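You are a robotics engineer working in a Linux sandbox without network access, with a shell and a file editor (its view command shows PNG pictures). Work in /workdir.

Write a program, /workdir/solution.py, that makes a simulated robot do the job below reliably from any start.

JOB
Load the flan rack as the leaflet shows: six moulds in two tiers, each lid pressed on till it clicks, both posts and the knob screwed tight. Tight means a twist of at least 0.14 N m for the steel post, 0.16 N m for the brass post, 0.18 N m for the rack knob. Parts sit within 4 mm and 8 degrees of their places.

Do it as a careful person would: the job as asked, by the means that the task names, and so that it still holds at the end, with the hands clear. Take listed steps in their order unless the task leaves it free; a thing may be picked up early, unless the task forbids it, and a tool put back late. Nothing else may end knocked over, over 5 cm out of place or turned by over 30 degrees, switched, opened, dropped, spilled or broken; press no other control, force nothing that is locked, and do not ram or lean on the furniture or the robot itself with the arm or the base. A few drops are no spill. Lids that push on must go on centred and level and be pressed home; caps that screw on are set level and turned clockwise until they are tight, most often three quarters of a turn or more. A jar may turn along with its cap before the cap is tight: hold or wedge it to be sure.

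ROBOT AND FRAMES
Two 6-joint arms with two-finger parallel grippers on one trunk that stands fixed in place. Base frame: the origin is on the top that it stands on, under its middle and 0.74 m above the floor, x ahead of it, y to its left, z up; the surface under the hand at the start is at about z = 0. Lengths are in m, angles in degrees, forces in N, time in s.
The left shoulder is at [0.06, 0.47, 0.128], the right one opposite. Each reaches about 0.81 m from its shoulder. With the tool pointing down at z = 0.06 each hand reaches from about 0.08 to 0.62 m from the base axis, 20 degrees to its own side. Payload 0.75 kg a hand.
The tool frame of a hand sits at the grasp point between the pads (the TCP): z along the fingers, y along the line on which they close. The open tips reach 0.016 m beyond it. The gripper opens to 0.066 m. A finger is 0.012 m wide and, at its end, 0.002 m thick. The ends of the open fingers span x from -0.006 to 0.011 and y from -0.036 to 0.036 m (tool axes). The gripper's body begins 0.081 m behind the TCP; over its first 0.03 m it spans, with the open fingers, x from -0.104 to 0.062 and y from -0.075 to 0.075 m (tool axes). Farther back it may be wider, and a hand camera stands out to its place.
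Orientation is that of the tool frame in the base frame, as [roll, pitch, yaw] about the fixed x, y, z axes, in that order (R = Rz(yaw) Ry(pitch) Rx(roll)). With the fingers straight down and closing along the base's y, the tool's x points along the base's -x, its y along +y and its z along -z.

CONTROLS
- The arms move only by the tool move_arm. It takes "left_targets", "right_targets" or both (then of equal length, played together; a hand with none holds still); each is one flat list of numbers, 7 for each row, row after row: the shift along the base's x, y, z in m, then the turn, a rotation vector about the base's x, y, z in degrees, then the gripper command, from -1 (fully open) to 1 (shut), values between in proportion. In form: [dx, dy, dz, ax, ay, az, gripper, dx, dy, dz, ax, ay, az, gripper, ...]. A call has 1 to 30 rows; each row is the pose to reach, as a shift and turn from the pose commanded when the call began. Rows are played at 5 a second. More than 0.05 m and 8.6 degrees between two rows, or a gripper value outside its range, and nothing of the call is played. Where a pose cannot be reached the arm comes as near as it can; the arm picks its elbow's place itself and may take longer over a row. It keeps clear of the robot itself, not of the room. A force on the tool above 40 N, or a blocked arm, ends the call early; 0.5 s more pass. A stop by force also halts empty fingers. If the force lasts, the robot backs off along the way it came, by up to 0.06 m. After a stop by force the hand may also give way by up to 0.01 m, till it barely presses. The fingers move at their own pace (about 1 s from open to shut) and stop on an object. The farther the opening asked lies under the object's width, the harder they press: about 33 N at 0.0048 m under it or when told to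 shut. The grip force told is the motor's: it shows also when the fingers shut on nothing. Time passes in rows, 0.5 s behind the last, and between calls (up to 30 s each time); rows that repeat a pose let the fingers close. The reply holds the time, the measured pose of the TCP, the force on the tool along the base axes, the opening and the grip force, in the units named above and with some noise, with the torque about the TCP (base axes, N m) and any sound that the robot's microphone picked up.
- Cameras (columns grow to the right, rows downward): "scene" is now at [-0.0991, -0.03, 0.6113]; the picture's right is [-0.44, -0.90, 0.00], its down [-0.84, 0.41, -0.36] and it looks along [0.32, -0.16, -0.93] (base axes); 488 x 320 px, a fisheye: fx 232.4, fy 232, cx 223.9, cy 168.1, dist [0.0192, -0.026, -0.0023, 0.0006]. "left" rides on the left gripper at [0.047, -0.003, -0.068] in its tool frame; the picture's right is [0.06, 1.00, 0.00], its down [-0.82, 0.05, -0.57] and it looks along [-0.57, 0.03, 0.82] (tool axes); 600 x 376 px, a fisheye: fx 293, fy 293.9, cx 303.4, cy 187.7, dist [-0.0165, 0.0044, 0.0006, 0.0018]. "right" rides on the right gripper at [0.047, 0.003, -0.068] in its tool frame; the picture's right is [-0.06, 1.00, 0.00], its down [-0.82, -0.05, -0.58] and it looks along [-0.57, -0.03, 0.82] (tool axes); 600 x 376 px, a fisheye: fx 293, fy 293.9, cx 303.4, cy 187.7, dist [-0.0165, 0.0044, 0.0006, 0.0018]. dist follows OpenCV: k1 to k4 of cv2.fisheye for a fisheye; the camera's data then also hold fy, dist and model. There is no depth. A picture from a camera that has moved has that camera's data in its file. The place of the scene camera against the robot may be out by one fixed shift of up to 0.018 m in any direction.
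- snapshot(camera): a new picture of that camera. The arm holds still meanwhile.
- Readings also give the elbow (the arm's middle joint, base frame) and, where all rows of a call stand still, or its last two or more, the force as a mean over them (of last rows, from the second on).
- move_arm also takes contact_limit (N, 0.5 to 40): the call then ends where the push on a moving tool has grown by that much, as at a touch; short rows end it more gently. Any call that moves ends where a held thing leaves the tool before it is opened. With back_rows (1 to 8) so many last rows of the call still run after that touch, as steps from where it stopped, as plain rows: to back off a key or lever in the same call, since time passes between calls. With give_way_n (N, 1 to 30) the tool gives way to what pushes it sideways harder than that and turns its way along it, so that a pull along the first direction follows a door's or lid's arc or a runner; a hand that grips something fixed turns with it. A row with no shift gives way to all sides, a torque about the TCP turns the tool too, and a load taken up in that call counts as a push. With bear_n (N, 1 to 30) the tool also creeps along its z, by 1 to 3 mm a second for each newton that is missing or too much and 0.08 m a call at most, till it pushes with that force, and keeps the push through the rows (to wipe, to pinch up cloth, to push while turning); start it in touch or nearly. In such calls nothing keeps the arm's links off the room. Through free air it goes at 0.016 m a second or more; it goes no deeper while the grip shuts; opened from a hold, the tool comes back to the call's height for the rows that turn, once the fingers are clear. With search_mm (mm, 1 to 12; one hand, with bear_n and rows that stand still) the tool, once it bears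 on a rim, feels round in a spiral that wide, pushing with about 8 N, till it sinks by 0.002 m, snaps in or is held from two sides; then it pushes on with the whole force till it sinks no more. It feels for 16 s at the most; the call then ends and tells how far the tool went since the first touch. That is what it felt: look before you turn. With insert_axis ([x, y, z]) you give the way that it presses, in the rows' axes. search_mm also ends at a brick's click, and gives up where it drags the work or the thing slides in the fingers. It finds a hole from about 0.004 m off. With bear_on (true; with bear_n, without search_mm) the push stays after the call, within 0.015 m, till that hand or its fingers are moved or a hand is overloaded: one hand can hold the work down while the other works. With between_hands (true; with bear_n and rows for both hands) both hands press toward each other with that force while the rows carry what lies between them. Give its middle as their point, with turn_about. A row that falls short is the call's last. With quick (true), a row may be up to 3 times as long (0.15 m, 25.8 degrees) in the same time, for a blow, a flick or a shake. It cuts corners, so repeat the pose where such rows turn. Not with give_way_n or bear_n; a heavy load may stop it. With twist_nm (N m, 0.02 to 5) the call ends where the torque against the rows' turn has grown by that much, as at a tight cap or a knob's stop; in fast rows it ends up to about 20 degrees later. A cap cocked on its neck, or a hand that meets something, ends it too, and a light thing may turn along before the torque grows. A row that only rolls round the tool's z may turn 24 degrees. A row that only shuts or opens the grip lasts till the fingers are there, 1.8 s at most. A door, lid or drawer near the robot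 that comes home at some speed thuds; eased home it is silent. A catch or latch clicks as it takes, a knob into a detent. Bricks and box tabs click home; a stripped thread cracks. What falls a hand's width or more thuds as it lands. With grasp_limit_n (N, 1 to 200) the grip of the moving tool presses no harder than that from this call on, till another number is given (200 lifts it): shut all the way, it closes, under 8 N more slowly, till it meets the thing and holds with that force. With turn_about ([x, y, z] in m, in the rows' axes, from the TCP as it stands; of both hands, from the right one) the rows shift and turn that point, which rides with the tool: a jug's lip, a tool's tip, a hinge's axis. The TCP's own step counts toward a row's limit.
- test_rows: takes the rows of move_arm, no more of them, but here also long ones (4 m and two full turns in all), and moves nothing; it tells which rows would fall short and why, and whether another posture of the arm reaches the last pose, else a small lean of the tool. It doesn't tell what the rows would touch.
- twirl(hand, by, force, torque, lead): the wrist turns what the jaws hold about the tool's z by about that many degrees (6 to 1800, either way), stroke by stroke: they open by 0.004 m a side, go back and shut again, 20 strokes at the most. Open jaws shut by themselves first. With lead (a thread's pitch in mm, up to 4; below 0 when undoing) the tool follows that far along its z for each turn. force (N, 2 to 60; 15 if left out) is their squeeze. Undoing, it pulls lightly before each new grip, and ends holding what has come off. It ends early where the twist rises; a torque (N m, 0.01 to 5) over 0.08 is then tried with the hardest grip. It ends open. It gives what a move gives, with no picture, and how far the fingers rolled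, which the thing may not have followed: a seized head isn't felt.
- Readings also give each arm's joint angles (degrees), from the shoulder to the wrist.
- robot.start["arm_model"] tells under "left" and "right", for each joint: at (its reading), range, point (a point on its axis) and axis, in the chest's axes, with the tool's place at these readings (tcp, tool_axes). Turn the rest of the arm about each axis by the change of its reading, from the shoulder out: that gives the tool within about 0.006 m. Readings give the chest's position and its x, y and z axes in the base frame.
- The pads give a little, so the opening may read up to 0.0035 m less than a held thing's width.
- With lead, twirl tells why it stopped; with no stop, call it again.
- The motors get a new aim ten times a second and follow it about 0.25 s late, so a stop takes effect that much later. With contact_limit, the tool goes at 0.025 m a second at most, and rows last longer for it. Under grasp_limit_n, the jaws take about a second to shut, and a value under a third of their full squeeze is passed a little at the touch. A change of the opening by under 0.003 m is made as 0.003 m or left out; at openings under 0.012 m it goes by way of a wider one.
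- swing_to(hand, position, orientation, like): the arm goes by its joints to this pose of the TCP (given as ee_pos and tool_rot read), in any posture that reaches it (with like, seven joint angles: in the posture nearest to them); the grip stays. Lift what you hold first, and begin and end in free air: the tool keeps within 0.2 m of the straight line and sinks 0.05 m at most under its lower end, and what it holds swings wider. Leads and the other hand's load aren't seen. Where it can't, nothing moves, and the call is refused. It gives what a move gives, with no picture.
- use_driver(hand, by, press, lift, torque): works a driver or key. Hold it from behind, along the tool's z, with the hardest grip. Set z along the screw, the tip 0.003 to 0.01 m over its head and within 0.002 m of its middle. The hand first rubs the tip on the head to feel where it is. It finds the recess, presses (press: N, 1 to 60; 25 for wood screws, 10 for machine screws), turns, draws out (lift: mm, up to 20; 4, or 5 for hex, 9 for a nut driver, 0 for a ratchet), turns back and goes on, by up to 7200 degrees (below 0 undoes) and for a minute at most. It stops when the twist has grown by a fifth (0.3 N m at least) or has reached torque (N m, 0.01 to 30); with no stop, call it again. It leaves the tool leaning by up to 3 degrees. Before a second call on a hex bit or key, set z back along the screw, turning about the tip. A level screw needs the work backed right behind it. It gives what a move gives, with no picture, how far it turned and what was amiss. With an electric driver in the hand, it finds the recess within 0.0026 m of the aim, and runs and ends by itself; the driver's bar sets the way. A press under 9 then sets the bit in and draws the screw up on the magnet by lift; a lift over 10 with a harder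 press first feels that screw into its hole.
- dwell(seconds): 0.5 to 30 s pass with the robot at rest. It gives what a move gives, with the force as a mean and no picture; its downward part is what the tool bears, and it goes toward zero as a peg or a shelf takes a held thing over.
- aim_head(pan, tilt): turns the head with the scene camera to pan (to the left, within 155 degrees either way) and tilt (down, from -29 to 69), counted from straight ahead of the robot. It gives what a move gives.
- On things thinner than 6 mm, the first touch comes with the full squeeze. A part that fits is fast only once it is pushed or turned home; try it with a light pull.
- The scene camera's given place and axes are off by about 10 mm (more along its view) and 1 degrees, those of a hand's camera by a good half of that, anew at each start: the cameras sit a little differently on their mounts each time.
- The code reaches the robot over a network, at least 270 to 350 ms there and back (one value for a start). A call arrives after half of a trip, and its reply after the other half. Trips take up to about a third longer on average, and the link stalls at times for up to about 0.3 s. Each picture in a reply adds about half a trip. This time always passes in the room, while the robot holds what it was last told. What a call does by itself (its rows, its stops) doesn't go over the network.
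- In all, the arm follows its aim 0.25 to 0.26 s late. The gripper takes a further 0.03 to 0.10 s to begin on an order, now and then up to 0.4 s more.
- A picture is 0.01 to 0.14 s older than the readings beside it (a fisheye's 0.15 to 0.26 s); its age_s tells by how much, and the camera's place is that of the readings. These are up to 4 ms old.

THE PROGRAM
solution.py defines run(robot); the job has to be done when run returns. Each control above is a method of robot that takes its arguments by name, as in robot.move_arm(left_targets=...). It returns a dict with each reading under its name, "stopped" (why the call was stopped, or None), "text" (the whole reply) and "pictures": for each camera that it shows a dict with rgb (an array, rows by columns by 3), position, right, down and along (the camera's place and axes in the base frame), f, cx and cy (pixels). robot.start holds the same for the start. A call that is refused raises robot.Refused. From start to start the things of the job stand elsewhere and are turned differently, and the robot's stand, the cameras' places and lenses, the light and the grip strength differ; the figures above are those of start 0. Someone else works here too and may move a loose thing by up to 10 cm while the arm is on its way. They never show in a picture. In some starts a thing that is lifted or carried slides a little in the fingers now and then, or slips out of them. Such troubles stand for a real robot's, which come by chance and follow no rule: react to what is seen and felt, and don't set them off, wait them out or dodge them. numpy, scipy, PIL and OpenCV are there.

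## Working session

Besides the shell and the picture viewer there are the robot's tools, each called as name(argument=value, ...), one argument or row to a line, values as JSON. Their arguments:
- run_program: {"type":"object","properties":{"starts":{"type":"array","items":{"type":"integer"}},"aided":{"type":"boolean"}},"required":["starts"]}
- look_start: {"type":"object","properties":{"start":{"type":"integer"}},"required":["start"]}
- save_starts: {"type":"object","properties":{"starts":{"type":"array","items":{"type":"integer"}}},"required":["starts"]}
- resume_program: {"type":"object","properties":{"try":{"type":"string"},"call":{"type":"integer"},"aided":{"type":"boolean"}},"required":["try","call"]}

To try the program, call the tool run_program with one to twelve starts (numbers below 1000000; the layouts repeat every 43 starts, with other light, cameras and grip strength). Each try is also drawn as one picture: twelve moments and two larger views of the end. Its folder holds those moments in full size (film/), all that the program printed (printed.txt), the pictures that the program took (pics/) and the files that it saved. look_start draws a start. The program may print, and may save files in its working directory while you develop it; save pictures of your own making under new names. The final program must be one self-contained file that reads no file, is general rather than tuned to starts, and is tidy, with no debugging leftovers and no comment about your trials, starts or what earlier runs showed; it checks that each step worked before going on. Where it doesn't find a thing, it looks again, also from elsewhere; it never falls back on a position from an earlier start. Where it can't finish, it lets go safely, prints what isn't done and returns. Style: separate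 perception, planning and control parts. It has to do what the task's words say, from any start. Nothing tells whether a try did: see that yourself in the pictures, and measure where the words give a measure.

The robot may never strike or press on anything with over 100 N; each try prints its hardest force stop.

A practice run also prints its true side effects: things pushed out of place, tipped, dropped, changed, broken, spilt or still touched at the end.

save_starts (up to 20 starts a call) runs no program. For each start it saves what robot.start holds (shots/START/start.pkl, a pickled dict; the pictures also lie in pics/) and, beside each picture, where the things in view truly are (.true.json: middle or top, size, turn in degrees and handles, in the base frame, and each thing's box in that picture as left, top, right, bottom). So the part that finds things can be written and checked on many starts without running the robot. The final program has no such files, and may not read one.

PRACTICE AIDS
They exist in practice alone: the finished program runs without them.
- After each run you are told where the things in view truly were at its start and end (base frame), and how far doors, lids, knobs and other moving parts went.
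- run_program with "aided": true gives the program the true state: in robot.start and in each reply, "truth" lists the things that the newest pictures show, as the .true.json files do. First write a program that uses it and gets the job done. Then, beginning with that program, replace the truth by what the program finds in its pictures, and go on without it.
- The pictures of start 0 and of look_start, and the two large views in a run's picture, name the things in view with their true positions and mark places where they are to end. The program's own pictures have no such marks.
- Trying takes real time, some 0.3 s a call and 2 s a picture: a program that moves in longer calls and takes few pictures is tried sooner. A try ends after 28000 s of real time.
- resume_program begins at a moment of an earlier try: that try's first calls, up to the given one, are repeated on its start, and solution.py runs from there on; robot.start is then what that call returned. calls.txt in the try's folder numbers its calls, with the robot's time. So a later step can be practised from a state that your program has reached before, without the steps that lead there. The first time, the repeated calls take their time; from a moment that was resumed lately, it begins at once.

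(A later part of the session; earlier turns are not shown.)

```bash
cd /workdir && cat src/e_plan.py src/f_arm.py
```

```text
# ======================================================================================
# Planning
# ======================================================================================
# Obstacles are upright cylinders, one to a row: x, y, radius, top, and how much they count.
# A Move is the way in which one arm takes a thing to a target: grasp is the tool's pose in the
# thing's frame, and turn is by how much the thing ends turned against the target's frame.
Move = namedtuple('Move', 'cost arm thing grasp turn')
COMFORT = 13 * MM
HOVER = 14 * MM
STAGING_COST = 45
TRUNK = np.array([[0, 0, TRUNK_RADIUS + 5 * MM, 1.0, 1]])


def part_obstacles(things):
    return np.array([[*frame[:2, 3], radius, frame[2, 3] + top, 1]
                     for frame, radius, _, top in solids_of(things)]).reshape(-1, 5)


def ground_obstacles(ground):
    """Foreign things are of unknown height: they are taken to rise steeply from their outline."""
    depth, places = depth_in(ground.foreign)[::8, ::8], TABLE.points[::8, ::8]
    keep = (depth > 6 * MM) & (depth < 0.16) & (flat_distance(places.T, (0, 0)).T > TRUNK_RADIUS + 40 * MM)
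    rows = np.ones(keep.sum())
    return np.vstack([TRUNK, np.c_[places[keep][:, :2], 9 * MM * rows, np.maximum(1.75 * depth[keep], 0.11), 0.1 * rows]])


def hand_points(gap):
    """Points on the underside of the fingers, the gripper's body, its outrigger and its camera."""
    points = []
    for side in (1, -1):
        front, back, outer_back, outer_front = finger_corners(gap, side, np.arange(0, 97, 8) * MM)
        points += [front, back, *np.linspace(outer_back, outer_front, 4)]
    for first, last, half, z in ((-40, 40, 75, -81), (-110, -50, 35, -95), (34, 64, 17, -62)):
        xs, ys = np.linspace(first, last, (last - first) // 14 + 2), np.linspace(-half, half, half // 7 + 2)
        points.append(np.array(list(product(xs, ys, [z]))) * MM)
    return np.vstack(points)


def load_points(kind, hold):
    return apply(hold, np.vstack([radius * heading(np.arange(0, 2 * np.pi, 12 * MM / max(radius, 15 * MM))) + low * UP
                                  for radius, low, _ in kind.solids]))


def spacings(tools, points, obstacles, margin):
    """For each pose, point and nearby obstacle: how far beside and how far above it the point is."""
    at = (points @ tools[:, :3, :3].transpose(0, 2, 1) + tools[:, None, :3, 3]).astype(np.float32)
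    away = np.linalg.norm(tools[:, None, :2, 3] - obstacles[:, :2], axis=2).min(0) - obstacles[:, 2]
    near = obstacles[(away < 0.16) & (obstacles[:, 3] + margin > at[..., 2].min())].astype(np.float32)
    beside = np.hypot(at[..., 0, None] - near[:, 0], at[..., 1, None] - near[:, 1]) - near[:, 2]
    return beside, at[..., 2, None] - near[:, 3], near[:, 4]


def lift_needed(tools, points, obstacles, margin):
    beside, above, _ = spacings(tools, points, obstacles, margin + 5 * MM)
    return np.where(beside < margin, margin + 5 * MM - above, 0).max((1, 2), initial=0)


def pose_costs(kin, tools, points, obstacles, rise):
    """How awkward it is to work at each pose: crowded, stretched or twisted; infinite if out of reach."""
    spare = kin.longest - np.maximum(kin.stretch(tools), kin.stretch(pose(rise * UP) @ tools))
    rolls = np.abs([kin.roll(tool) for tool in tools])
    wrists = (tools @ kin.wrist)[:, :2] - kin.shoulder[:2]
    nearest = np.clip(-wrists @ kin.shoulder[:2] / (wrists ** 2).sum(1), 0, 1)[:, None] * wrists + kin.shoulder[:2]
    usable = (spare > 2 * MM) & (rolls < 150 * DEG) & (np.linalg.norm(nearest, axis=1) > TRUNK_RADIUS + 50 * MM)
    costs = np.where(usable, 0.1 * (np.maximum(22 * MM - spare, 0) / MM) ** 2 + (rolls / (30 * DEG)) ** 2, np.inf)
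    if usable.any():
        beside, above, weights = spacings(tools[usable], points, obstacles, COMFORT)
        costs[usable] += (np.maximum(COMFORT - np.maximum(beside, above).min(1), 0) / MM) ** 2 @ weights
    return costs


def grasp_of(kind, yaw, lean):
    """The tool's pose in the part's frame. What is to be screwed is taken on the wrist's axis."""
    rotation, tip = tool_rotation(yaw, lean), TIP * [not kind.twist, 1, 1]
    return pose((kind.tips + 6 * MM * abs(np.sin(lean))) * UP - rotation @ tip, rotation)


def plan_move(arm, thing, target, obstacles, into_seat):
    """The least awkward way for this arm to take the thing to the target; None if there is none."""
    kind, yaws = thing.kind, np.arange(36) * 10 * DEG
    points, alike = hand_points(kind.opening), max(round(kind.period / (10 * DEG)), 1)
    rise = max(kind.clear, kind.entry + 6 * MM if into_seat else 0)
    most = 0 if into_seat and kind.twist else kind.lean
    best = None
    for lean in sorted(span(most, 4 * DEG), key=abs):
        extra = abs(lean) / DEG * (3 if lean > 0 else 4)
        if lean < -16.1 * DEG or (best and extra >= best.cost):
            continue
        grasps = np.array([grasp_of(kind, yaw, lean) for yaw in yaws])
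        take, put = (pose_costs(arm.kin, frame @ grasps, points, obstacles, height).reshape(-1, alike)
                     for frame, height in ((thing.pose, kind.clear + 15 * MM), (target, rise)))
        costs = take.min(0) + put.min(0) + extra
        k = costs.argmin()
        if costs[k] < (best.cost if best else np.inf):
            taken, laid = take[:, k].argmin() * alike + k, put[:, k].argmin() * alike + k
            best = Move(costs[k], arm, thing, grasps[taken], yaws[laid] - yaws[taken])
    return best


def cheapest(moves):
    return min(filter(None, moves), key=lambda move: move.cost, default=None)


def free_spots(ground, things, kind, shoulders, count=6):
    """Roomy places on the bare table, as near to all these shoulders as may be."""
    room = depth_in(ground.wood) + 20 * MM
    for x, y, radius, top, _ in np.vstack([TRUNK, part_obstacles(things)]):
        room = np.minimum(room, TABLE.distances((x, y)) - radius - min(top, 0.15) / 4)
    farthest = np.max([TABLE.distances(shoulder) for shoulder in shoulders], axis=0)
    usable = (depth_in(ground.wood) > kind.radius + 8 * MM) & (room > kind.radius + 5 * MM)
    return peaks(usable * (1 + np.minimum(room, 0.075) - np.maximum(farthest - 0.53, 0)), TABLE, 30 * MM, count, 0)


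def viewpoint(kin, thing, tool, obstacles):
    """A pose from which the camera sees the thing well, turned like the given one if it can be."""
    kind, azimuth = thing.kind, kin.azimuth(thing.position)
    ahead = TIP + [-0.25 * kind.radius, 0, max(35 * MM, 1.25 * kind.radius)]
    for rotation in [tool[:3, :3]] + [tool_rotation(azimuth, lean * DEG) for lean in range(0, 50, 8)]:
        view = pose(thing.position + kind.height * UP - rotation @ ahead, rotation)
        view = raised(view, lift_needed(view[None], hand_points(FULL_GAP), obstacles, 6 * MM)[0])
        if kin.stretch(view) < kin.longest - 3 * MM and abs(kin.roll(view)) < 160 * DEG:
            return view
    raise Trouble('there is no place from which to see the %s' % kind.name)


def between(kin, start, end, pace, bulge=0.0, split=1):
    """Poses one row apart from start to end, easing off at the end; split divides each row.

    The hand turns the way round that the wrist allows; bulge bends the way to the left.
    """
    turn = kin.roll(end) - kin.roll(start) + wrap(kin.azimuth(end @ kin.wrist) - kin.azimuth(start @ kin.wrist))
    shift = end[:3, 3] - start[:3, 3]
    rest = rotvec(rot(-turn * UP) @ end[:3, :3] @ start[:3, :3].T)
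    side = np.cross(UP, shift) / (np.hypot(*shift[:2]) + 1e-9)
    count = int(np.ceil(max(np.hypot(np.linalg.norm(shift), np.pi * bulge) / pace,
                            np.hypot(turn / 6.5, np.linalg.norm(rest) / 5) / DEG, 1e-3)))
    parts = np.r_[np.arange(count), [count - 0.4, count - 0.1] if count > 1 else [], count] / count
    parts = np.interp(np.arange((len(parts) - 1) * split + 1) / split, np.arange(len(parts)), parts)
    return np.array([pose(start[:3, 3] + part * shift + bulge * np.sin(np.pi * part) * side,
                          rot(part * turn * UP) @ rot(part * rest) @ start[:3, :3]) for part in parts])


def route(kin, start, goal, points, obstacles, pace=28 * MM):
    """Poses that lead up, over or round the obstacles as low as may be, and down to the goal."""
    bulges = (0, 0.05, -0.05, 0.1, -0.1, 0.15, -0.15) if flat_distance(start[:3, 3], goal[:3, 3]) > 0.06 else (0,)
    for margin in (15 * MM, 9 * MM, 4 * MM, MM):
        best, best_cost = None, np.inf
        for bulge in bulges:
            if 2 * abs(bulge) > best_cost:
                break
            fine = between(kin, start, goal, pace, bulge, split=3)
            lifts = lift_needed(fine, points, obstacles, margin)
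            tools, rows = fine[::3], np.arange(len(fine[::3]))
            needs = tools[:, 2, 3] + maximum_filter1d(lifts, 5)[::3]
            heights = (needs - pace * np.abs(rows[:, None] - rows)).max(1)
            heights = np.minimum(np.maximum.accumulate(heights), np.maximum.accumulate(heights[::-1])[::-1])
            cost = 2 * abs(bulge) + 4 * (heights.max() - tools[:, 2, 3].max())
            tools[:, 2, 3] = heights
            if cost < best_cost and kin.stretch(tools).max() < kin.longest:
                best, best_cost = tools, cost
        if best is not None:
            return [*between(kin, start, best[0], pace)[1:], *best[1:], *between(kin, best[-1], goal, pace)[1:]]
    raise Trouble('there is no way past the things on the table')


def overview_poses(kin, variant):
    """Poses from which a hand's camera sees its half of the table; each variant has others."""
    side = np.sign(kin.shoulder[1])
    shift, yaw = [((0, 0), 0), ((0.02, -0.03), -20), ((-0.01, 0.03), 20)][variant % 3]
    return [pose([x + shift[0], side * (y + shift[1]), 0.25], tool_rotation(side * yaw * DEG, lean * DEG))
            for x, y, lean in ((0.11, 0.31, -12), (0.21, 0.33, 0), (0.33, 0.33, 0), (0.42, 0.32, 8),
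                               (0.37, 0.14, 12), (0.27, 0.13, 0), (0.17, 0.15, -8))]


def calibration_poses(kin, place):
    rotations = [tool_rotation(kin.azimuth(place) + yaw * DEG, lean * DEG)
                 for yaw, lean in ((0, 8), (70, 0), (0, -10), (-70, 0), (0, 20))]
    return [pose(place + BASE_TOP * UP - rotation @ [-25 * MM, 0, 0.13], rotation) for rotation in rotations]


def park_pose(kin):
    return pose([0.22, 0.37 * np.sign(kin.shoulder[1]), 0.24], tool_rotation(0))


# ======================================================================================
# Control: one arm
# ======================================================================================
class Arm:
    """Moves one arm, allowing for its joints' friction and sag and for errors in its readings.

    q is what the joints read and aim what their motors were told. A joint comes to rest short
    of its aim by its friction, its sag and a remainder, the bias, which is learnt on the way.
    """

    FRICTION = np.array([0.25, 0.64, 0.5, 0.08, 0.15, 0.4]) * DEG
    SAG = np.array([0, 2.3, 2.1, 0, 0, 0]) * DEG
    ROLL_RANGE = 162 * DEG

    def __init__(self, robot, side):
        self.robot, self.side = robot, side
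        self.kin = Kinematics(robot.start['arm_model'][side], np.array(robot.start['chest position']))
        self.offsets, self.grip = np.zeros(6), -1.0
        self.held = self.hold = None
        self.sounds, self.idle_twists = [], []
        self.read(robot.start)
        self.mount = inverse(self.tool) @ Picture(robot.start['pictures'][side]).pose
        self.guess_aim()

    def read(self, reply):
        def value(name):
            return np.array(reply[self.side + '_' + name], float)
        seed = value('joint angles')[Kinematics.JOINTS] * DEG
        turn = Rotation.from_euler('xyz', value('tool_rot'), degrees=True).as_matrix()
        exact = self.kin.solve(pose(value('ee_pos'), turn), seed)
        self.q = seed if exact is None or np.abs(exact - seed).max() > 0.3 * DEG else exact
        self.gap, self.squeeze = float(value('finger_gap')), float(value('grip_force'))
        self.twist = -value('wrist_torque') @ turn[:, 2]
        if reply.get('heard'):
            self.sounds.append(str(reply['heard']))

    @property
    def tool(self):
        return self.kin.forward(self.q + self.offsets)

    def points(self):
        """Points on the hand and on what it holds, in the tool's frame."""
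        hand = hand_points(max(self.gap, FULL_GAP * (1 - self.grip) / 2))
        return np.vstack([hand, load_points(self.held.kind, self.hold)]) if self.held else hand

    def pin(self, picture):
        """Give one of this arm's pictures its camera's pose by the present calibration."""
        tool = self.kin.forward(picture.joints + self.offsets)
        picture.pose = tool @ self.mount
        hide_fingers(picture, tool, picture.gap)
        return picture

    def look(self):
        data = self.robot.snapshot(camera=self.side)['pictures'][self.side]
        return self.pin(Picture(data, self.side, self.q, self.gap))

    def sag(self, q):
        return -self.kin.chain(q)[1][2] * self.SAG

    def lag(self):
        return self.aim + self.sag(self.q) - self.q

    def guess_aim(self):
        """After a call that moved the motors' aim by itself, take it to lie where the arm rests."""
        self.aim, self.bias, self.aim_known = self.q - self.sag(self.q), np.zeros(6), False

    def relax(self):
        """Aim the motors at where the arm is, so that it presses on nothing."""
        aim = self.q - self.sag(self.q)
        if self.aim_known:
            self.play([aim])
        else:
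            target = self.kin.forward(aim)
            angles = Rotation.from_matrix(target[:3, :3]).as_euler('xyz', degrees=True)
            try:
                self.read(self.robot.swing_to(hand=self.side, position=target[:3, 3].tolist(),
                                              orientation=angles.tolist(), like=np.insert(aim / DEG, 2, 0).tolist()))
            except self.robot.Refused:
                return
            self.aim, self.aim_known = aim, True
        self.bias = np.zeros(6)

    def send(self, steps, aim, **options):
        """Play rows of shifts and turns that end at this aim."""
        rows = np.array([[*step[:3], *step[3:] / DEG, self.grip] for step in steps])
        try:
            reply = self.robot.move_arm(**{self.side + '_targets': rows.ravel().tolist()}, **options)
        except self.robot.Refused as refusal:
            raise Trouble('a move of the %s arm was refused: %s' % (self.side, refusal))
        self.read(reply)
        self.aim = aim
        if reply['stopped'] or 'bear_n' in options or 'out of reach' in reply['text']:
            self.guess_aim()
        if reply['stopped'] and 'bear_n' not in options:
            raise Trouble('the %s arm was stopped: %s' % (self.side, reply['stopped']))

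    def play(self, aims, **options):
        start = self.kin.forward(self.aim)
        self.send([step_between(start, self.kin.forward(aim)) for aim in aims], aims[-1], **options)

    def posture(self, tool, seed):
        """The joint readings, near the seed, that give this pose."""
        q = self.kin.solve(tool, seed + self.offsets)
        if q is None or q[2] < 0.6 * self.kin.STRAIGHTEST or np.any(
                (q - self.offsets < self.kin.low + 5 * DEG) | (q - self.offsets > self.kin.high - 5 * DEG)):
            raise Trouble('the %s arm cannot reach there' % self.side)
        return q - self.offsets

    def track(self, postures, share=1.0, slack=0.02 * DEG):
        """Lead each joint through the postures, its aim running ahead by what friction takes."""
        lead, last, aims = self.lag() - self.bias, self.q, []
        for q in postures:
            moves = np.abs(q - last) > slack
            lead = np.where(moves, lead + share * (np.sign(q - last) * self.FRICTION - lead), lead)
            last = np.where(moves, q, last)
            aims.append(last - self.sag(last) + self.bias + lead)
        self.play(aims)

    def follow(self, tools, touching=False):
        """Go through poses that are one row apart. Only a way through free air tells the bias."""
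        postures = [self.q]
        for tool in tools:
            postures.append(self.posture(tool, postures[-1]))
        for first in range(1, len(postures), 29):
            start, stretch = self.q, postures[first:first + 29]
            self.track(stretch + stretch[-1:])
            if not touching:
                last_step = stretch[-1] - ([start] * 4 + stretch)[-4]
                sure = (np.abs(last_step) > 0.25 * DEG) & (np.abs(self.q - start) > 0.15 * DEG)
                self.bias = np.where(sure, self.lag() - np.sign(last_step) * self.FRICTION,
                                     np.clip(self.bias, self.lag() - self.FRICTION, self.lag() + self.FRICTION))

    def move(self, target, pace=30 * MM, touching=False):
        self.follow(between(self.kin, self.tool, target, pace)[1:], touching)

    def settle(self, target, tolerance=0.8 * MM, tries=4):
        """Nudge the joints till the tool is over the target."""
        for _ in range(tries):
            miss = step_between(self.tool, target)
            if np.hypot(*miss[:2]) < tolerance and abs(miss[2]) < 2 * tolerance:
                break
            self.track([self.posture(target, self.q)] * 2, share=0.7, slack=0.05 * DEG)
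            self.bias = np.clip(self.bias, self.lag() - self.FRICTION, self.lag() + self.FRICTION)

    def press(self, force, rows, **options):
        """Bear straight down for so many rows."""
        self.play([self.aim] * rows, bear_n=force, insert_axis=[0, 0, -1], **options)

    def roll_left(self, way):
        """How far the wrist can still roll clockwise (way 1) or back (way -1), seen from above."""
        return self.ROLL_RANGE - way * self.kin.spin * self.aim[5]

    def roll(self, angle):
        count = max(int(np.ceil(abs(angle) / (20 * DEG))), 1)
        axis = self.kin.forward(self.aim)[:3, 2]
        self.send([np.r_[0, 0, 0, axis * angle * k / count] for k in range(1, count + 1)],
                  self.aim + np.eye(6)[5] * self.kin.spin * angle)

    def aim_fingers(self, gap):
        """The fingers go to this gap in the course of the next move."""
        self.grip = 1 - 2 * gap / FULL_GAP

    def open(self, gap):
        self.relax()
        self.aim_fingers(gap)
        self.held = None
        for _ in range(3):
            self.play([self.aim] * 2)
            if self.gap > gap - 4 * MM:
                return
        raise Trouble('the %s hand does not open' % self.side)

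    def shut(self, squeeze):
        self.relax()
        self.aim_fingers(0)
        for _ in range(3):
            self.play([self.aim] * 3, grasp_limit_n=squeeze)
            if self.squeeze > 0.6 * min(squeeze, 30):
                return

    def grips(self, kind):
        return self.grip > 0.99 and kind.width - 5 * MM < self.gap < kind.width + 4 * MM
```

```bash
cd /workdir && cat src/g_job.py
```

```text
# ======================================================================================
# The job
# ======================================================================================
TIER = [MOULD] * 3 + [LID] * 3
LEAFLET = TIER + [STEEL, SHELF, BRASS] + TIER + [COVER, KNOB]
ATTEMPTS = 6
SURE = 0.35


class Job:
    """Knows where the rack and the loose parts are, and works through the leaflet."""

    def __init__(self, robot):
        self.arms = [Arm(robot, 'left'), Arm(robot, 'right')]
        self.rack = self.ground = self.slack = None
        self.loose, self.fixed, self.surveys = [], TRUNK, 0

    # ---------------------------------------------------------------- getting about
    def obstacles(self, without=None):
        things = self.loose + (self.rack.parts if self.rack else [])
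        held = [arm.held for arm in self.arms]
        return np.vstack([self.fixed, part_obstacles(t for t in things if t is not without and t not in held)])

    def park(self, arm):
        goal = park_pose(arm.kin)
        if np.linalg.norm(step_between(arm.tool, goal)[:3]) > 30 * MM:
            arm.follow(route(arm.kin, arm.tool, goal, arm.points(), self.obstacles()))

    def travel(self, arm, goal, avoiding=()):
        for other in self.arms:
            if other is not arm:
                self.park(other)
        arm.follow(route(arm.kin, arm.tool, goal, arm.points(), np.vstack([self.obstacles(), *avoiding])))

    # ---------------------------------------------------------------- finding things
    def overview(self):
        pictures = []
        for arm in self.arms:
            arm.aim_fingers(FULL_GAP)
            for tool in overview_poses(arm.kin, self.surveys):
                self.travel(arm, tool)
                pictures.append(arm.look())
        self.surveys += 1
        return pictures

    def pinned(self, pictures):
        return [arm.pin(picture) for arm in self.arms for picture in pictures if picture.camera == arm.side]

    def circle_plate(self, arm, kind, place):
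        """Sightings of a plate from several sides."""
        sightings = []
        for tool in calibration_poses(arm.kin, place):
            if arm.kin.stretch(tool) < arm.kin.longest:
                self.travel(arm, tool)
                picture = arm.look()
                fit = sight_plate(picture, kind, place)
                if fit.support > 0.5:
                    sightings.append((picture.joints, inverse(fit.pose) @ picture.pose))
        if len(sightings) < 4:
            raise Trouble('the %s does not show well enough' % kind.name)
        return sightings

    def prepare(self):
        """Calibrate the arms, one on the base and one on the shelf, and take stock of the table."""
        pictures = self.overview()
        for arm in self.arms:
            own = [picture for picture in pictures if picture.camera == arm.side]
            arm.mount = finger_mount(own, arm.kin, arm.offsets)
        places = find_plates(self.pinned(pictures))
        arms = sorted(self.arms, key=lambda arm: flat_distance(arm.kin.shoulder, places[0])
                      - flat_distance(arm.kin.shoulder, places[1]))
        plates = [Thing(kind, upright(place)) for kind, place in zip((BASE, SHELF), places)]
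        sightings = [self.circle_plate(arm, plate.kind, plate.position) for arm, plate in zip(arms, plates)]
        mounts = [arm.mount for arm in arms]
        for _ in range(2):
            ground = Ground(self.pinned(pictures), plates)
            for arm, plate, seen, mount in zip(arms, plates, sightings, mounts):
                arm.offsets, arm.mount, plate.pose = solve_calibration(
                    arm.kin, mount, seen, ground.level(plate.position, PLATE_RADIUS))
        base = plates[0]
        second = best_sighting([picture for picture in self.pinned(pictures) if picture.camera == arms[1].side],
                               base.position, partial(sight_plate, kind=BASE, near=base.position))
        if second.support < 0.5:
            raise Trouble('the %s hand does not see the base' % arms[1].side)
        turns = shoulder_errors([arm.kin.shoulder for arm in arms], [base.pose, second.pose])
        for arm, turn in zip(arms, turns):
            arm.offsets[0] += turn * arm.kin.swing
        base.pose = upright(arms[0].kin.shoulder, turns[0]) @ pose(-arms[0].kin.shoulder) @ base.pose
        self.rack = Rack(base)
        self.note_stock(self.pinned(pictures))

    def note_stock(self, pictures):
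        astray = [thing for thing in self.loose if self.rack.bears(thing)]
        self.ground, found = take_stock(pictures, self.rack.parts + astray)
        self.loose, self.fixed = astray + found, ground_obstacles(self.ground)

    def survey(self):
        """Look over the whole table again."""
        pictures = self.overview()
        fit = best_sighting(pictures, self.rack.base.position, partial(search_rack, rack=self.rack))
        if fit.support < SURE:
            raise Trouble('the rack is not in view')
        self.rack.move_to(fit.pose)
        self.note_stock(pictures)

    def others(self, thing):
        return solids_of(other for other in self.loose + self.rack.parts if other is not thing)

    def refind(self, arm, thing, within):
        """Update the place of a loose thing from a new picture."""
        picture, guess = arm.look(), thing.pose
        place = likeliest_place(picture, thing.kind, thing.position, within) if within else None
        if place is not None:
            guess = upright(place, yaw_of(guess))
        fit = sight(picture, thing.kind, guess, self.others(thing), (8 if self.rack.bears(thing) else 0.4) * DEG)
        if fit.support < SURE:
            self.loose.remove(thing)
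            raise Trouble('the %s is not where it was seen' % thing.kind.name)
        thing.pose = upright(fit.pose[:3, 3], yaw_of(fit.pose))

    def refind_rack(self, picture, blockers=()):
        fit = sight_rack(picture, self.rack, [*blockers, *solids_of(
            thing for thing in self.loose if all(thing is not arm.held for arm in self.arms))])
        if fit.support < SURE:
            raise Trouble('the rack is not where it was seen')
        self.rack.move_to(fit.pose)

    def check_hold(self, arm):
        """See how the held thing sits in the fingers now; gives the picture."""
        picture = arm.look()
        fit = sight_held(picture, arm.held.kind, arm.tool, arm.hold)
        if fit.support < SURE or not arm.grips(arm.held.kind):
            raise Trouble('the %s does not sit right in the hand' % arm.held.kind.name)
        arm.hold = inverse(arm.tool) @ fit.pose
        return picture

    # ---------------------------------------------------------------- choosing
    def best_move(self, things, target, into_seat):
        return cheapest(plan_move(arm, thing, target, self.obstacles(thing), into_seat)
                        for thing in things for arm in self.arms)

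    def choose(self, kind, target):
        """The next move for a part of this kind: to its seat, or to a spot for the other hand."""
        things = [thing for thing in self.loose if thing.kind is kind]
        things = [thing for thing in things if self.rack.bears(thing) or thing.staged] or things
        if not things:
            raise Trouble('no %s is in view' % kind.name)
        direct = self.best_move(things, target, True)
        if direct and (things[0].staged or tilt_of(-direct.grasp) < 9 * DEG):
            return direct, None
        spots = free_spots(self.ground, self.loose + self.rack.parts, kind, [arm.kin.shoulder for arm in self.arms])
        second = self.best_move([Thing(kind, upright(spot)) for spot in spots], target, True)
        first = second and self.best_move(things, second.thing.pose, False)
        if first and (not direct or first.cost + second.cost + STAGING_COST < direct.cost):
            return first, second.thing.pose
        if not direct:
            raise Trouble('neither hand can bring the %s to its place' % kind.name)
        return direct, None

    # ---------------------------------------------------------------- taking and putting
    def take(self, move, target, into_seat):
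        """Look at the thing from near by and pick it up; gives the move as it then stands."""
        arm, thing, kind = move.arm, move.thing, move.thing.kind
        arm.aim_fingers(FULL_GAP)
        anywhere_near = part_obstacles([thing]) + [0, 0, 0.1, 0, 0]
        self.travel(arm, viewpoint(arm.kin, thing, thing.pose @ move.grasp, self.obstacles()), [anywhere_near])
        self.refind(arm, thing, 30 * MM)
        move = plan_move(arm, thing, target, self.obstacles(thing), into_seat)
        if move is None:
            raise Trouble('the %s is out of reach' % kind.name)
        arm.aim_fingers(kind.opening)
        self.travel(arm, raised(thing.pose @ move.grasp, kind.clear))
        self.refind(arm, thing, 0)
        grasp = thing.pose @ move.grasp
        arm.move(raised(grasp, kind.clear - 5 * MM), 10 * MM)
        arm.settle(raised(grasp, kind.clear - 5 * MM))
        arm.move(grasp, 10 * MM)
        arm.settle(grasp, 1.2 * MM, 2)
        if np.linalg.norm(step_between(arm.tool, grasp)[:3]) > 5 * MM:
            raise Trouble('the fingers do not get round the %s' % kind.name)
        arm.hold = inverse(arm.tool) @ thing.pose
        arm.hold[1, 3] -= apply(arm.hold, kind.tips * UP)[1]
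        arm.shut(kind.squeeze)
        if not arm.grips(kind):
            raise Trouble('the fingers have not got the %s' % kind.name)
        arm.held = thing
        arm.move(raised(arm.tool, 22 * MM), 10 * MM)
        return move

    def hover(self, arm, tool, height):
        """Go over a pose of the tool, by some way more than the height if the arm reaches there."""
        poses = [raised(tool, height + extra) for extra in (HOVER, 10 * MM, 6 * MM)]
        self.travel(arm, next((p for p in poses if arm.kin.stretch(p) < arm.kin.longest - MM), poses[-1]))

    def release(self, arm, at):
        thing = arm.held
        thing.pose = at
        arm.open(thing.kind.opening)
        self.withdraw(arm, thing)

    def withdraw(self, arm, thing):
        """Raise the open fingers straight up till they are clear of the thing."""
        rise = thing.position[2] + thing.kind.height + 8 * MM - apply(arm.tool, TIP)[2]
        if rise > 0:
            arm.move(raised(arm.tool, rise), 10 * MM)

    def lay_down(self, arm, spot):
        """Put the held thing on the table."""
        self.hover(arm, spot @ inverse(arm.hold), 8 * MM)
        self.check_hold(arm)
        tool = spot @ inverse(arm.hold)
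        arm.move(raised(tool, 5 * MM), 6 * MM)
        arm.move(raised(tool, -3 * MM), 2 * MM, touching=True)
        self.release(arm, spot)

    def insert(self, arm, seat):
        """Lower the held thing into its seat, feeling for the way in if it catches."""
        kind = arm.held.kind
        self.hover(arm, self.rack.base.pose @ seat @ inverse(arm.hold), kind.entry)
        picture = self.check_hold(arm)
        if not kind.period:
            self.refind_rack(picture, Thing(kind, arm.tool @ arm.hold).solids())
        tool = self.rack.base.pose @ seat @ inverse(arm.hold)
        arm.move(raised(tool, kind.entry + 4 * MM), 6 * MM)
        arm.settle(raised(tool, kind.entry + 4 * MM))
        arm.sounds.clear()
        arm.move(raised(tool, kind.rest - 2 * MM), 2.5 * MM, touching=True)
        if kind is LID:
            return self.press_home(arm)
        caught = min(kind.rest + 5 * MM, (kind.rest + kind.entry) / 2)
        if step_between(tool, arm.tool)[2] > caught:
            arm.press(8, 3, search_mm=4)
            if step_between(tool, arm.tool)[2] > caught + MM:
                raise Trouble('the %s does not go into its seat' % kind.name)

    def press_home(self, arm):
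        for force in (0, 14, 22, 30):
            if force:
                arm.press(force, 8)
            if any('snap' in sound or 'click' in sound for sound in arm.sounds):
                return
        raise Trouble('the lid does not click')

    def inspect(self, arm, thing, seat):
        """See whether the thing sits in its seat, and note how."""
        kind = thing.kind
        arm.aim_fingers(FULL_GAP)
        self.travel(arm, viewpoint(arm.kin, thing, arm.tool, self.obstacles()))
        picture = arm.look()
        if not kind.period:
            self.refind_rack(picture)
        place = self.rack.base.pose @ seat
        fit = sight(picture, kind, place, self.others(thing), 3 * DEG)
        off = inverse(place) @ fit.pose
        thing.pose = upright(fit.pose[:3, 3], yaw_of(fit.pose))
        if fit.support < SURE or np.hypot(*off[:2, 3]) > (6 if kind.period else 3) * MM or abs(off[2, 3]) > 4 * MM \
                or tilt_of(off) > 5 * DEG or abs(yaw_of(off)) > 5 * DEG:
            raise Trouble('the %s does not sit in its place' % kind.name)
        thing.pose = turned(place, yaw_of(off)) if kind.period else place @ pose(off[:3, 3] * [1, 1, 0])

    def add(self, kind):
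        """Put the next part on the rack."""
        seat = self.rack.seat(kind)
        move, spot = self.choose(kind, self.rack.base.pose @ seat)
        if spot is not None:
            move = self.take(move, spot, False)
            self.lay_down(move.arm, turned(spot, move.turn))
            move.thing.staged = True
            move, spot = self.choose(kind, self.rack.base.pose @ seat)
            if spot is not None:
                raise Trouble('the %s cannot be brought on from where it was put' % kind.name)
        arm, thing = move.arm, move.thing
        if kind.period:
            arm.aim_fingers(FULL_GAP)
            self.hover(arm, turned(self.rack.base.pose @ seat, move.turn) @ move.grasp, kind.entry)
            self.refind_rack(arm.look())
        seat = turned(seat, self.take(move, self.rack.base.pose @ seat, True).turn)
        self.insert(arm, seat)
        if kind.twist:
            self.slack, arm.held, thing.pose = arm, None, self.rack.base.pose @ seat
        else:
            self.release(arm, self.rack.base.pose @ seat)
            self.inspect(arm, thing, seat)
        self.loose.remove(thing)
        self.rack.parts.append(thing)
        if kind.twist:
            angle = min(arm.roll_left(1), 150 * DEG)
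            start = inverse(thing.pose) @ arm.tool
            arm.follow([turned(thing.pose, -turn) @ start for turn in np.arange(6 * DEG, angle, 6 * DEG)], touching=True)

    # ---------------------------------------------------------------- screwing
    def regrip(self, arm, thing, height, squeeze):
        """Let go, roll back and take the thing again on the wrist's axis; gives its height over its seat."""
        kind = thing.kind
        arm.open(kind.width + 10 * MM)
        arm.move(raised(thing.pose, height) @ grasp_of(kind, tool_yaw(arm.tool) - yaw_of(thing.pose), 0), 5 * MM)
        for share in (1 / 3, 1 / 2, 1):
            arm.roll(-share * arm.roll_left(-1))
            arm.idle_twists.append(-arm.twist)
        fit = sight(arm.look(), kind, raised(thing.pose, height), tilt=1.5 * DEG)
        if fit.support < SURE:
            raise Trouble('the %s is not on its stud' % kind.name)
        middle = apply(fit.pose, kind.tips * UP)
        grasp = upright(middle - kind.tips * UP) @ grasp_of(kind, tool_yaw(arm.tool), 0)
        arm.settle(grasp, 0.6 * MM)
        arm.shut(squeeze)
        if not arm.grips(kind):
            raise Trouble('the fingers have not got the %s' % kind.name)
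        return fit.pose[2, 3] - thing.position[2]

    def tighten(self):
        """Screw the last part down till the wrist bears its twist over and above its own friction."""
        arm, thing = self.slack, self.rack.parts[-1]
        kind, height, squeeze = thing.kind, thing.kind.rest, thing.kind.squeeze
        if not arm.grips(kind):
            arm.aim_fingers(kind.opening)
            grasp = upright(thing.position) @ grasp_of(kind, arm.kin.azimuth(thing.position), 0)
            self.travel(arm, raised(grasp, kind.clear + height))
        for _ in range(12):
            height = self.regrip(arm, thing, height, squeeze)
            twists = []
            for _ in range(6):
                arm.roll(min(54 * DEG, arm.roll_left(1)))
                twists.append(arm.twist - np.mean(arm.idle_twists))
                if len(twists) > 3 and np.mean(twists[-4:]) > kind.twist + 0.04:
                    arm.open(kind.opening)
                    self.withdraw(arm, thing)
                    self.slack = None
                    return
            if np.mean(twists[:3]) > kind.twist / 2:
                squeeze *= 1.25
        raise Trouble('the %s does not come tight' % kind.name)

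    # ---------------------------------------------------------------- the whole
    def clear_hands(self):
        """Put down what is held and bring the hands up."""
        for arm in self.arms:
            if arm.held and arm.grips(arm.held.kind):
                self.rise(arm)
                self.lay_down(arm, arm.held.pose)
            if arm.grip > 0.99:
                arm.open(min(arm.gap + 14 * MM, FULL_GAP))
            self.rise(arm)

    def rise(self, arm):
        if not arm.aim_known:
            arm.relax()
        lift = lift_needed(arm.tool[None], arm.points(), self.obstacles(), 15 * MM)[0]
        if lift > 0:
            arm.move(raised(arm.tool, lift), 10 * MM)

    def undone(self):
        placed = len(self.rack.parts) - 1 if self.rack else 0
        tighten = ['tighten the ' + self.rack.parts[-1].kind.name] if self.slack else []
        return tighten + ['put on a ' + kind.name for kind in LEAFLET[placed:]]

    def step(self):
        if self.rack is None:
            self.prepare()
        elif self.slack:
            self.tighten()
        else:
            self.add(LEAFLET[len(self.rack.parts) - 1])

    def work(self):
        failures = 0
        for arm in self.arms:
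            arm.relax()
        while self.undone() and failures < ATTEMPTS:
            try:
                if failures:
                    self.clear_hands()
                    if self.rack:
                        self.survey()
                self.step()
                failures = 0
            except Trouble as trouble:
                print('Trouble: %s.' % trouble)
                failures += 1
        try:
            self.clear_hands()
            for arm in self.arms:
                self.park(arm)
        except Trouble as trouble:
            print('Trouble: %s.' % trouble)


def run(robot):
    job = Job(robot)
    job.work()
    print('Not done: %s.' % ', '.join(job.undone()) if job.undone() else 'The rack is loaded.')
```

```bash
cd /workdir && ls; ls my runs* tries* 2>/dev/null | head -120; cat my/build.sh my/bench.py; cat my/harness.py 2>/dev/null
```

```text
dev
my
pics
runs
shots
solution.py
src
start0
my:
a.png
b.png
b1.py
basefit.py
bench.py
build.sh
cal.py
core.py
dims.py
dims2.py
draw.py
dry.py
err.py
errfit.py
fing.py
fits.py
fr.py
j.py
lids.py
mk.sh
mont.png
mont.py
mounts.pkl
mounts.py
mv.py
poses.pkl
s0.png
s1.png
sc.py
show.py
src_old
stiff.py
stock.pkl
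stock.py
sub.py
survey.pkl
sv.py
t.sh
t1.py
t2.py
t3.py
t4.py
t5.py
t6.py
t7.py
t8.py
tr.py
v.py
z.py

runs:
002_start1
003_start1
004_start1
004_start2
005_start1
006_start1
007_start1
008_start1
009_start0
009_start11
009_start12
009_start14
009_start16
009_start18
009_start2
009_start3
009_start4
009_start5
009_start7
009_start9
010_start0
010_start3
010_start5
010_start7
# usage: build.sh [RUN CALL | final]
cd /workdir; cat src/[a-g]_*.py > my/core.py
if [ "$1" = final ]; then cp my/core.py solution.py
else ( cat my/core.py; if [ -n "$1" ]; then echo "RESUME = ('$1', $2)"; else echo "RESUME = None"; fi; cat dev/harness.py ) > solution.py; fi
python -c "import ast;ast.parse(open('solution.py').read())"; python -m pyflakes my/core.py 2>/dev/null
import sys,pickle,os; sys.path.insert(0,'/workdir/my')
from v import *
import core
from core import *
np.set_printoptions(precision=1,suppress=True,linewidth=200,sign=' ')
MOUNTS=pickle.load(open('/workdir/my/mounts.pkl','rb'))
KINDS={k.name:k for k in list(STOCK)+[BASE]}
_logs={}
def log(run):
    if run not in _logs: _logs[run]=load(run)
    return _logs[run]
def picture(run,l):
    p=Picture(data_of(log(run)[1],l['shot']),*l['hand']); p.pose=l['cam']
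    p.tool=l['tool'] if l.get('tool') is not None else p.pose@inverse(MOUNTS[run][l['hand'][0]])
    hide_fingers(p,p.tool,p.gap); return p
def fits(run,name): return [l for l in log(run)[0] if l['kind']=='fit' and l['name']==name]
def truth(run,n,name,near):
    T=[t for t in log(run)[1][n]['r'].get('truth',[]) if t['name']==name]
    return min(T,key=lambda t:np.linalg.norm(np.r_[t['centre'][:2],t['foot_top_z'][0]]-near),default=None)
def pixels(p,model,T): return p.project(np.vstack([apply(T,e.points) for e in model(apply(inverse(T),p.pose[:3,3]))]))
def crop(p,px,label,zoom=2.6,half=85):
    c=np.clip(((px.min(0)+px.max(0))/2).astype(int),half,[600-half,376-half])
    return draw(p.rgb,[px],label,zoom,(c[0]-half,c[1]-half,c[0]+half,c[1]+half))
RUNS=['010_start0','010_start3','010_start5','010_start7']
```

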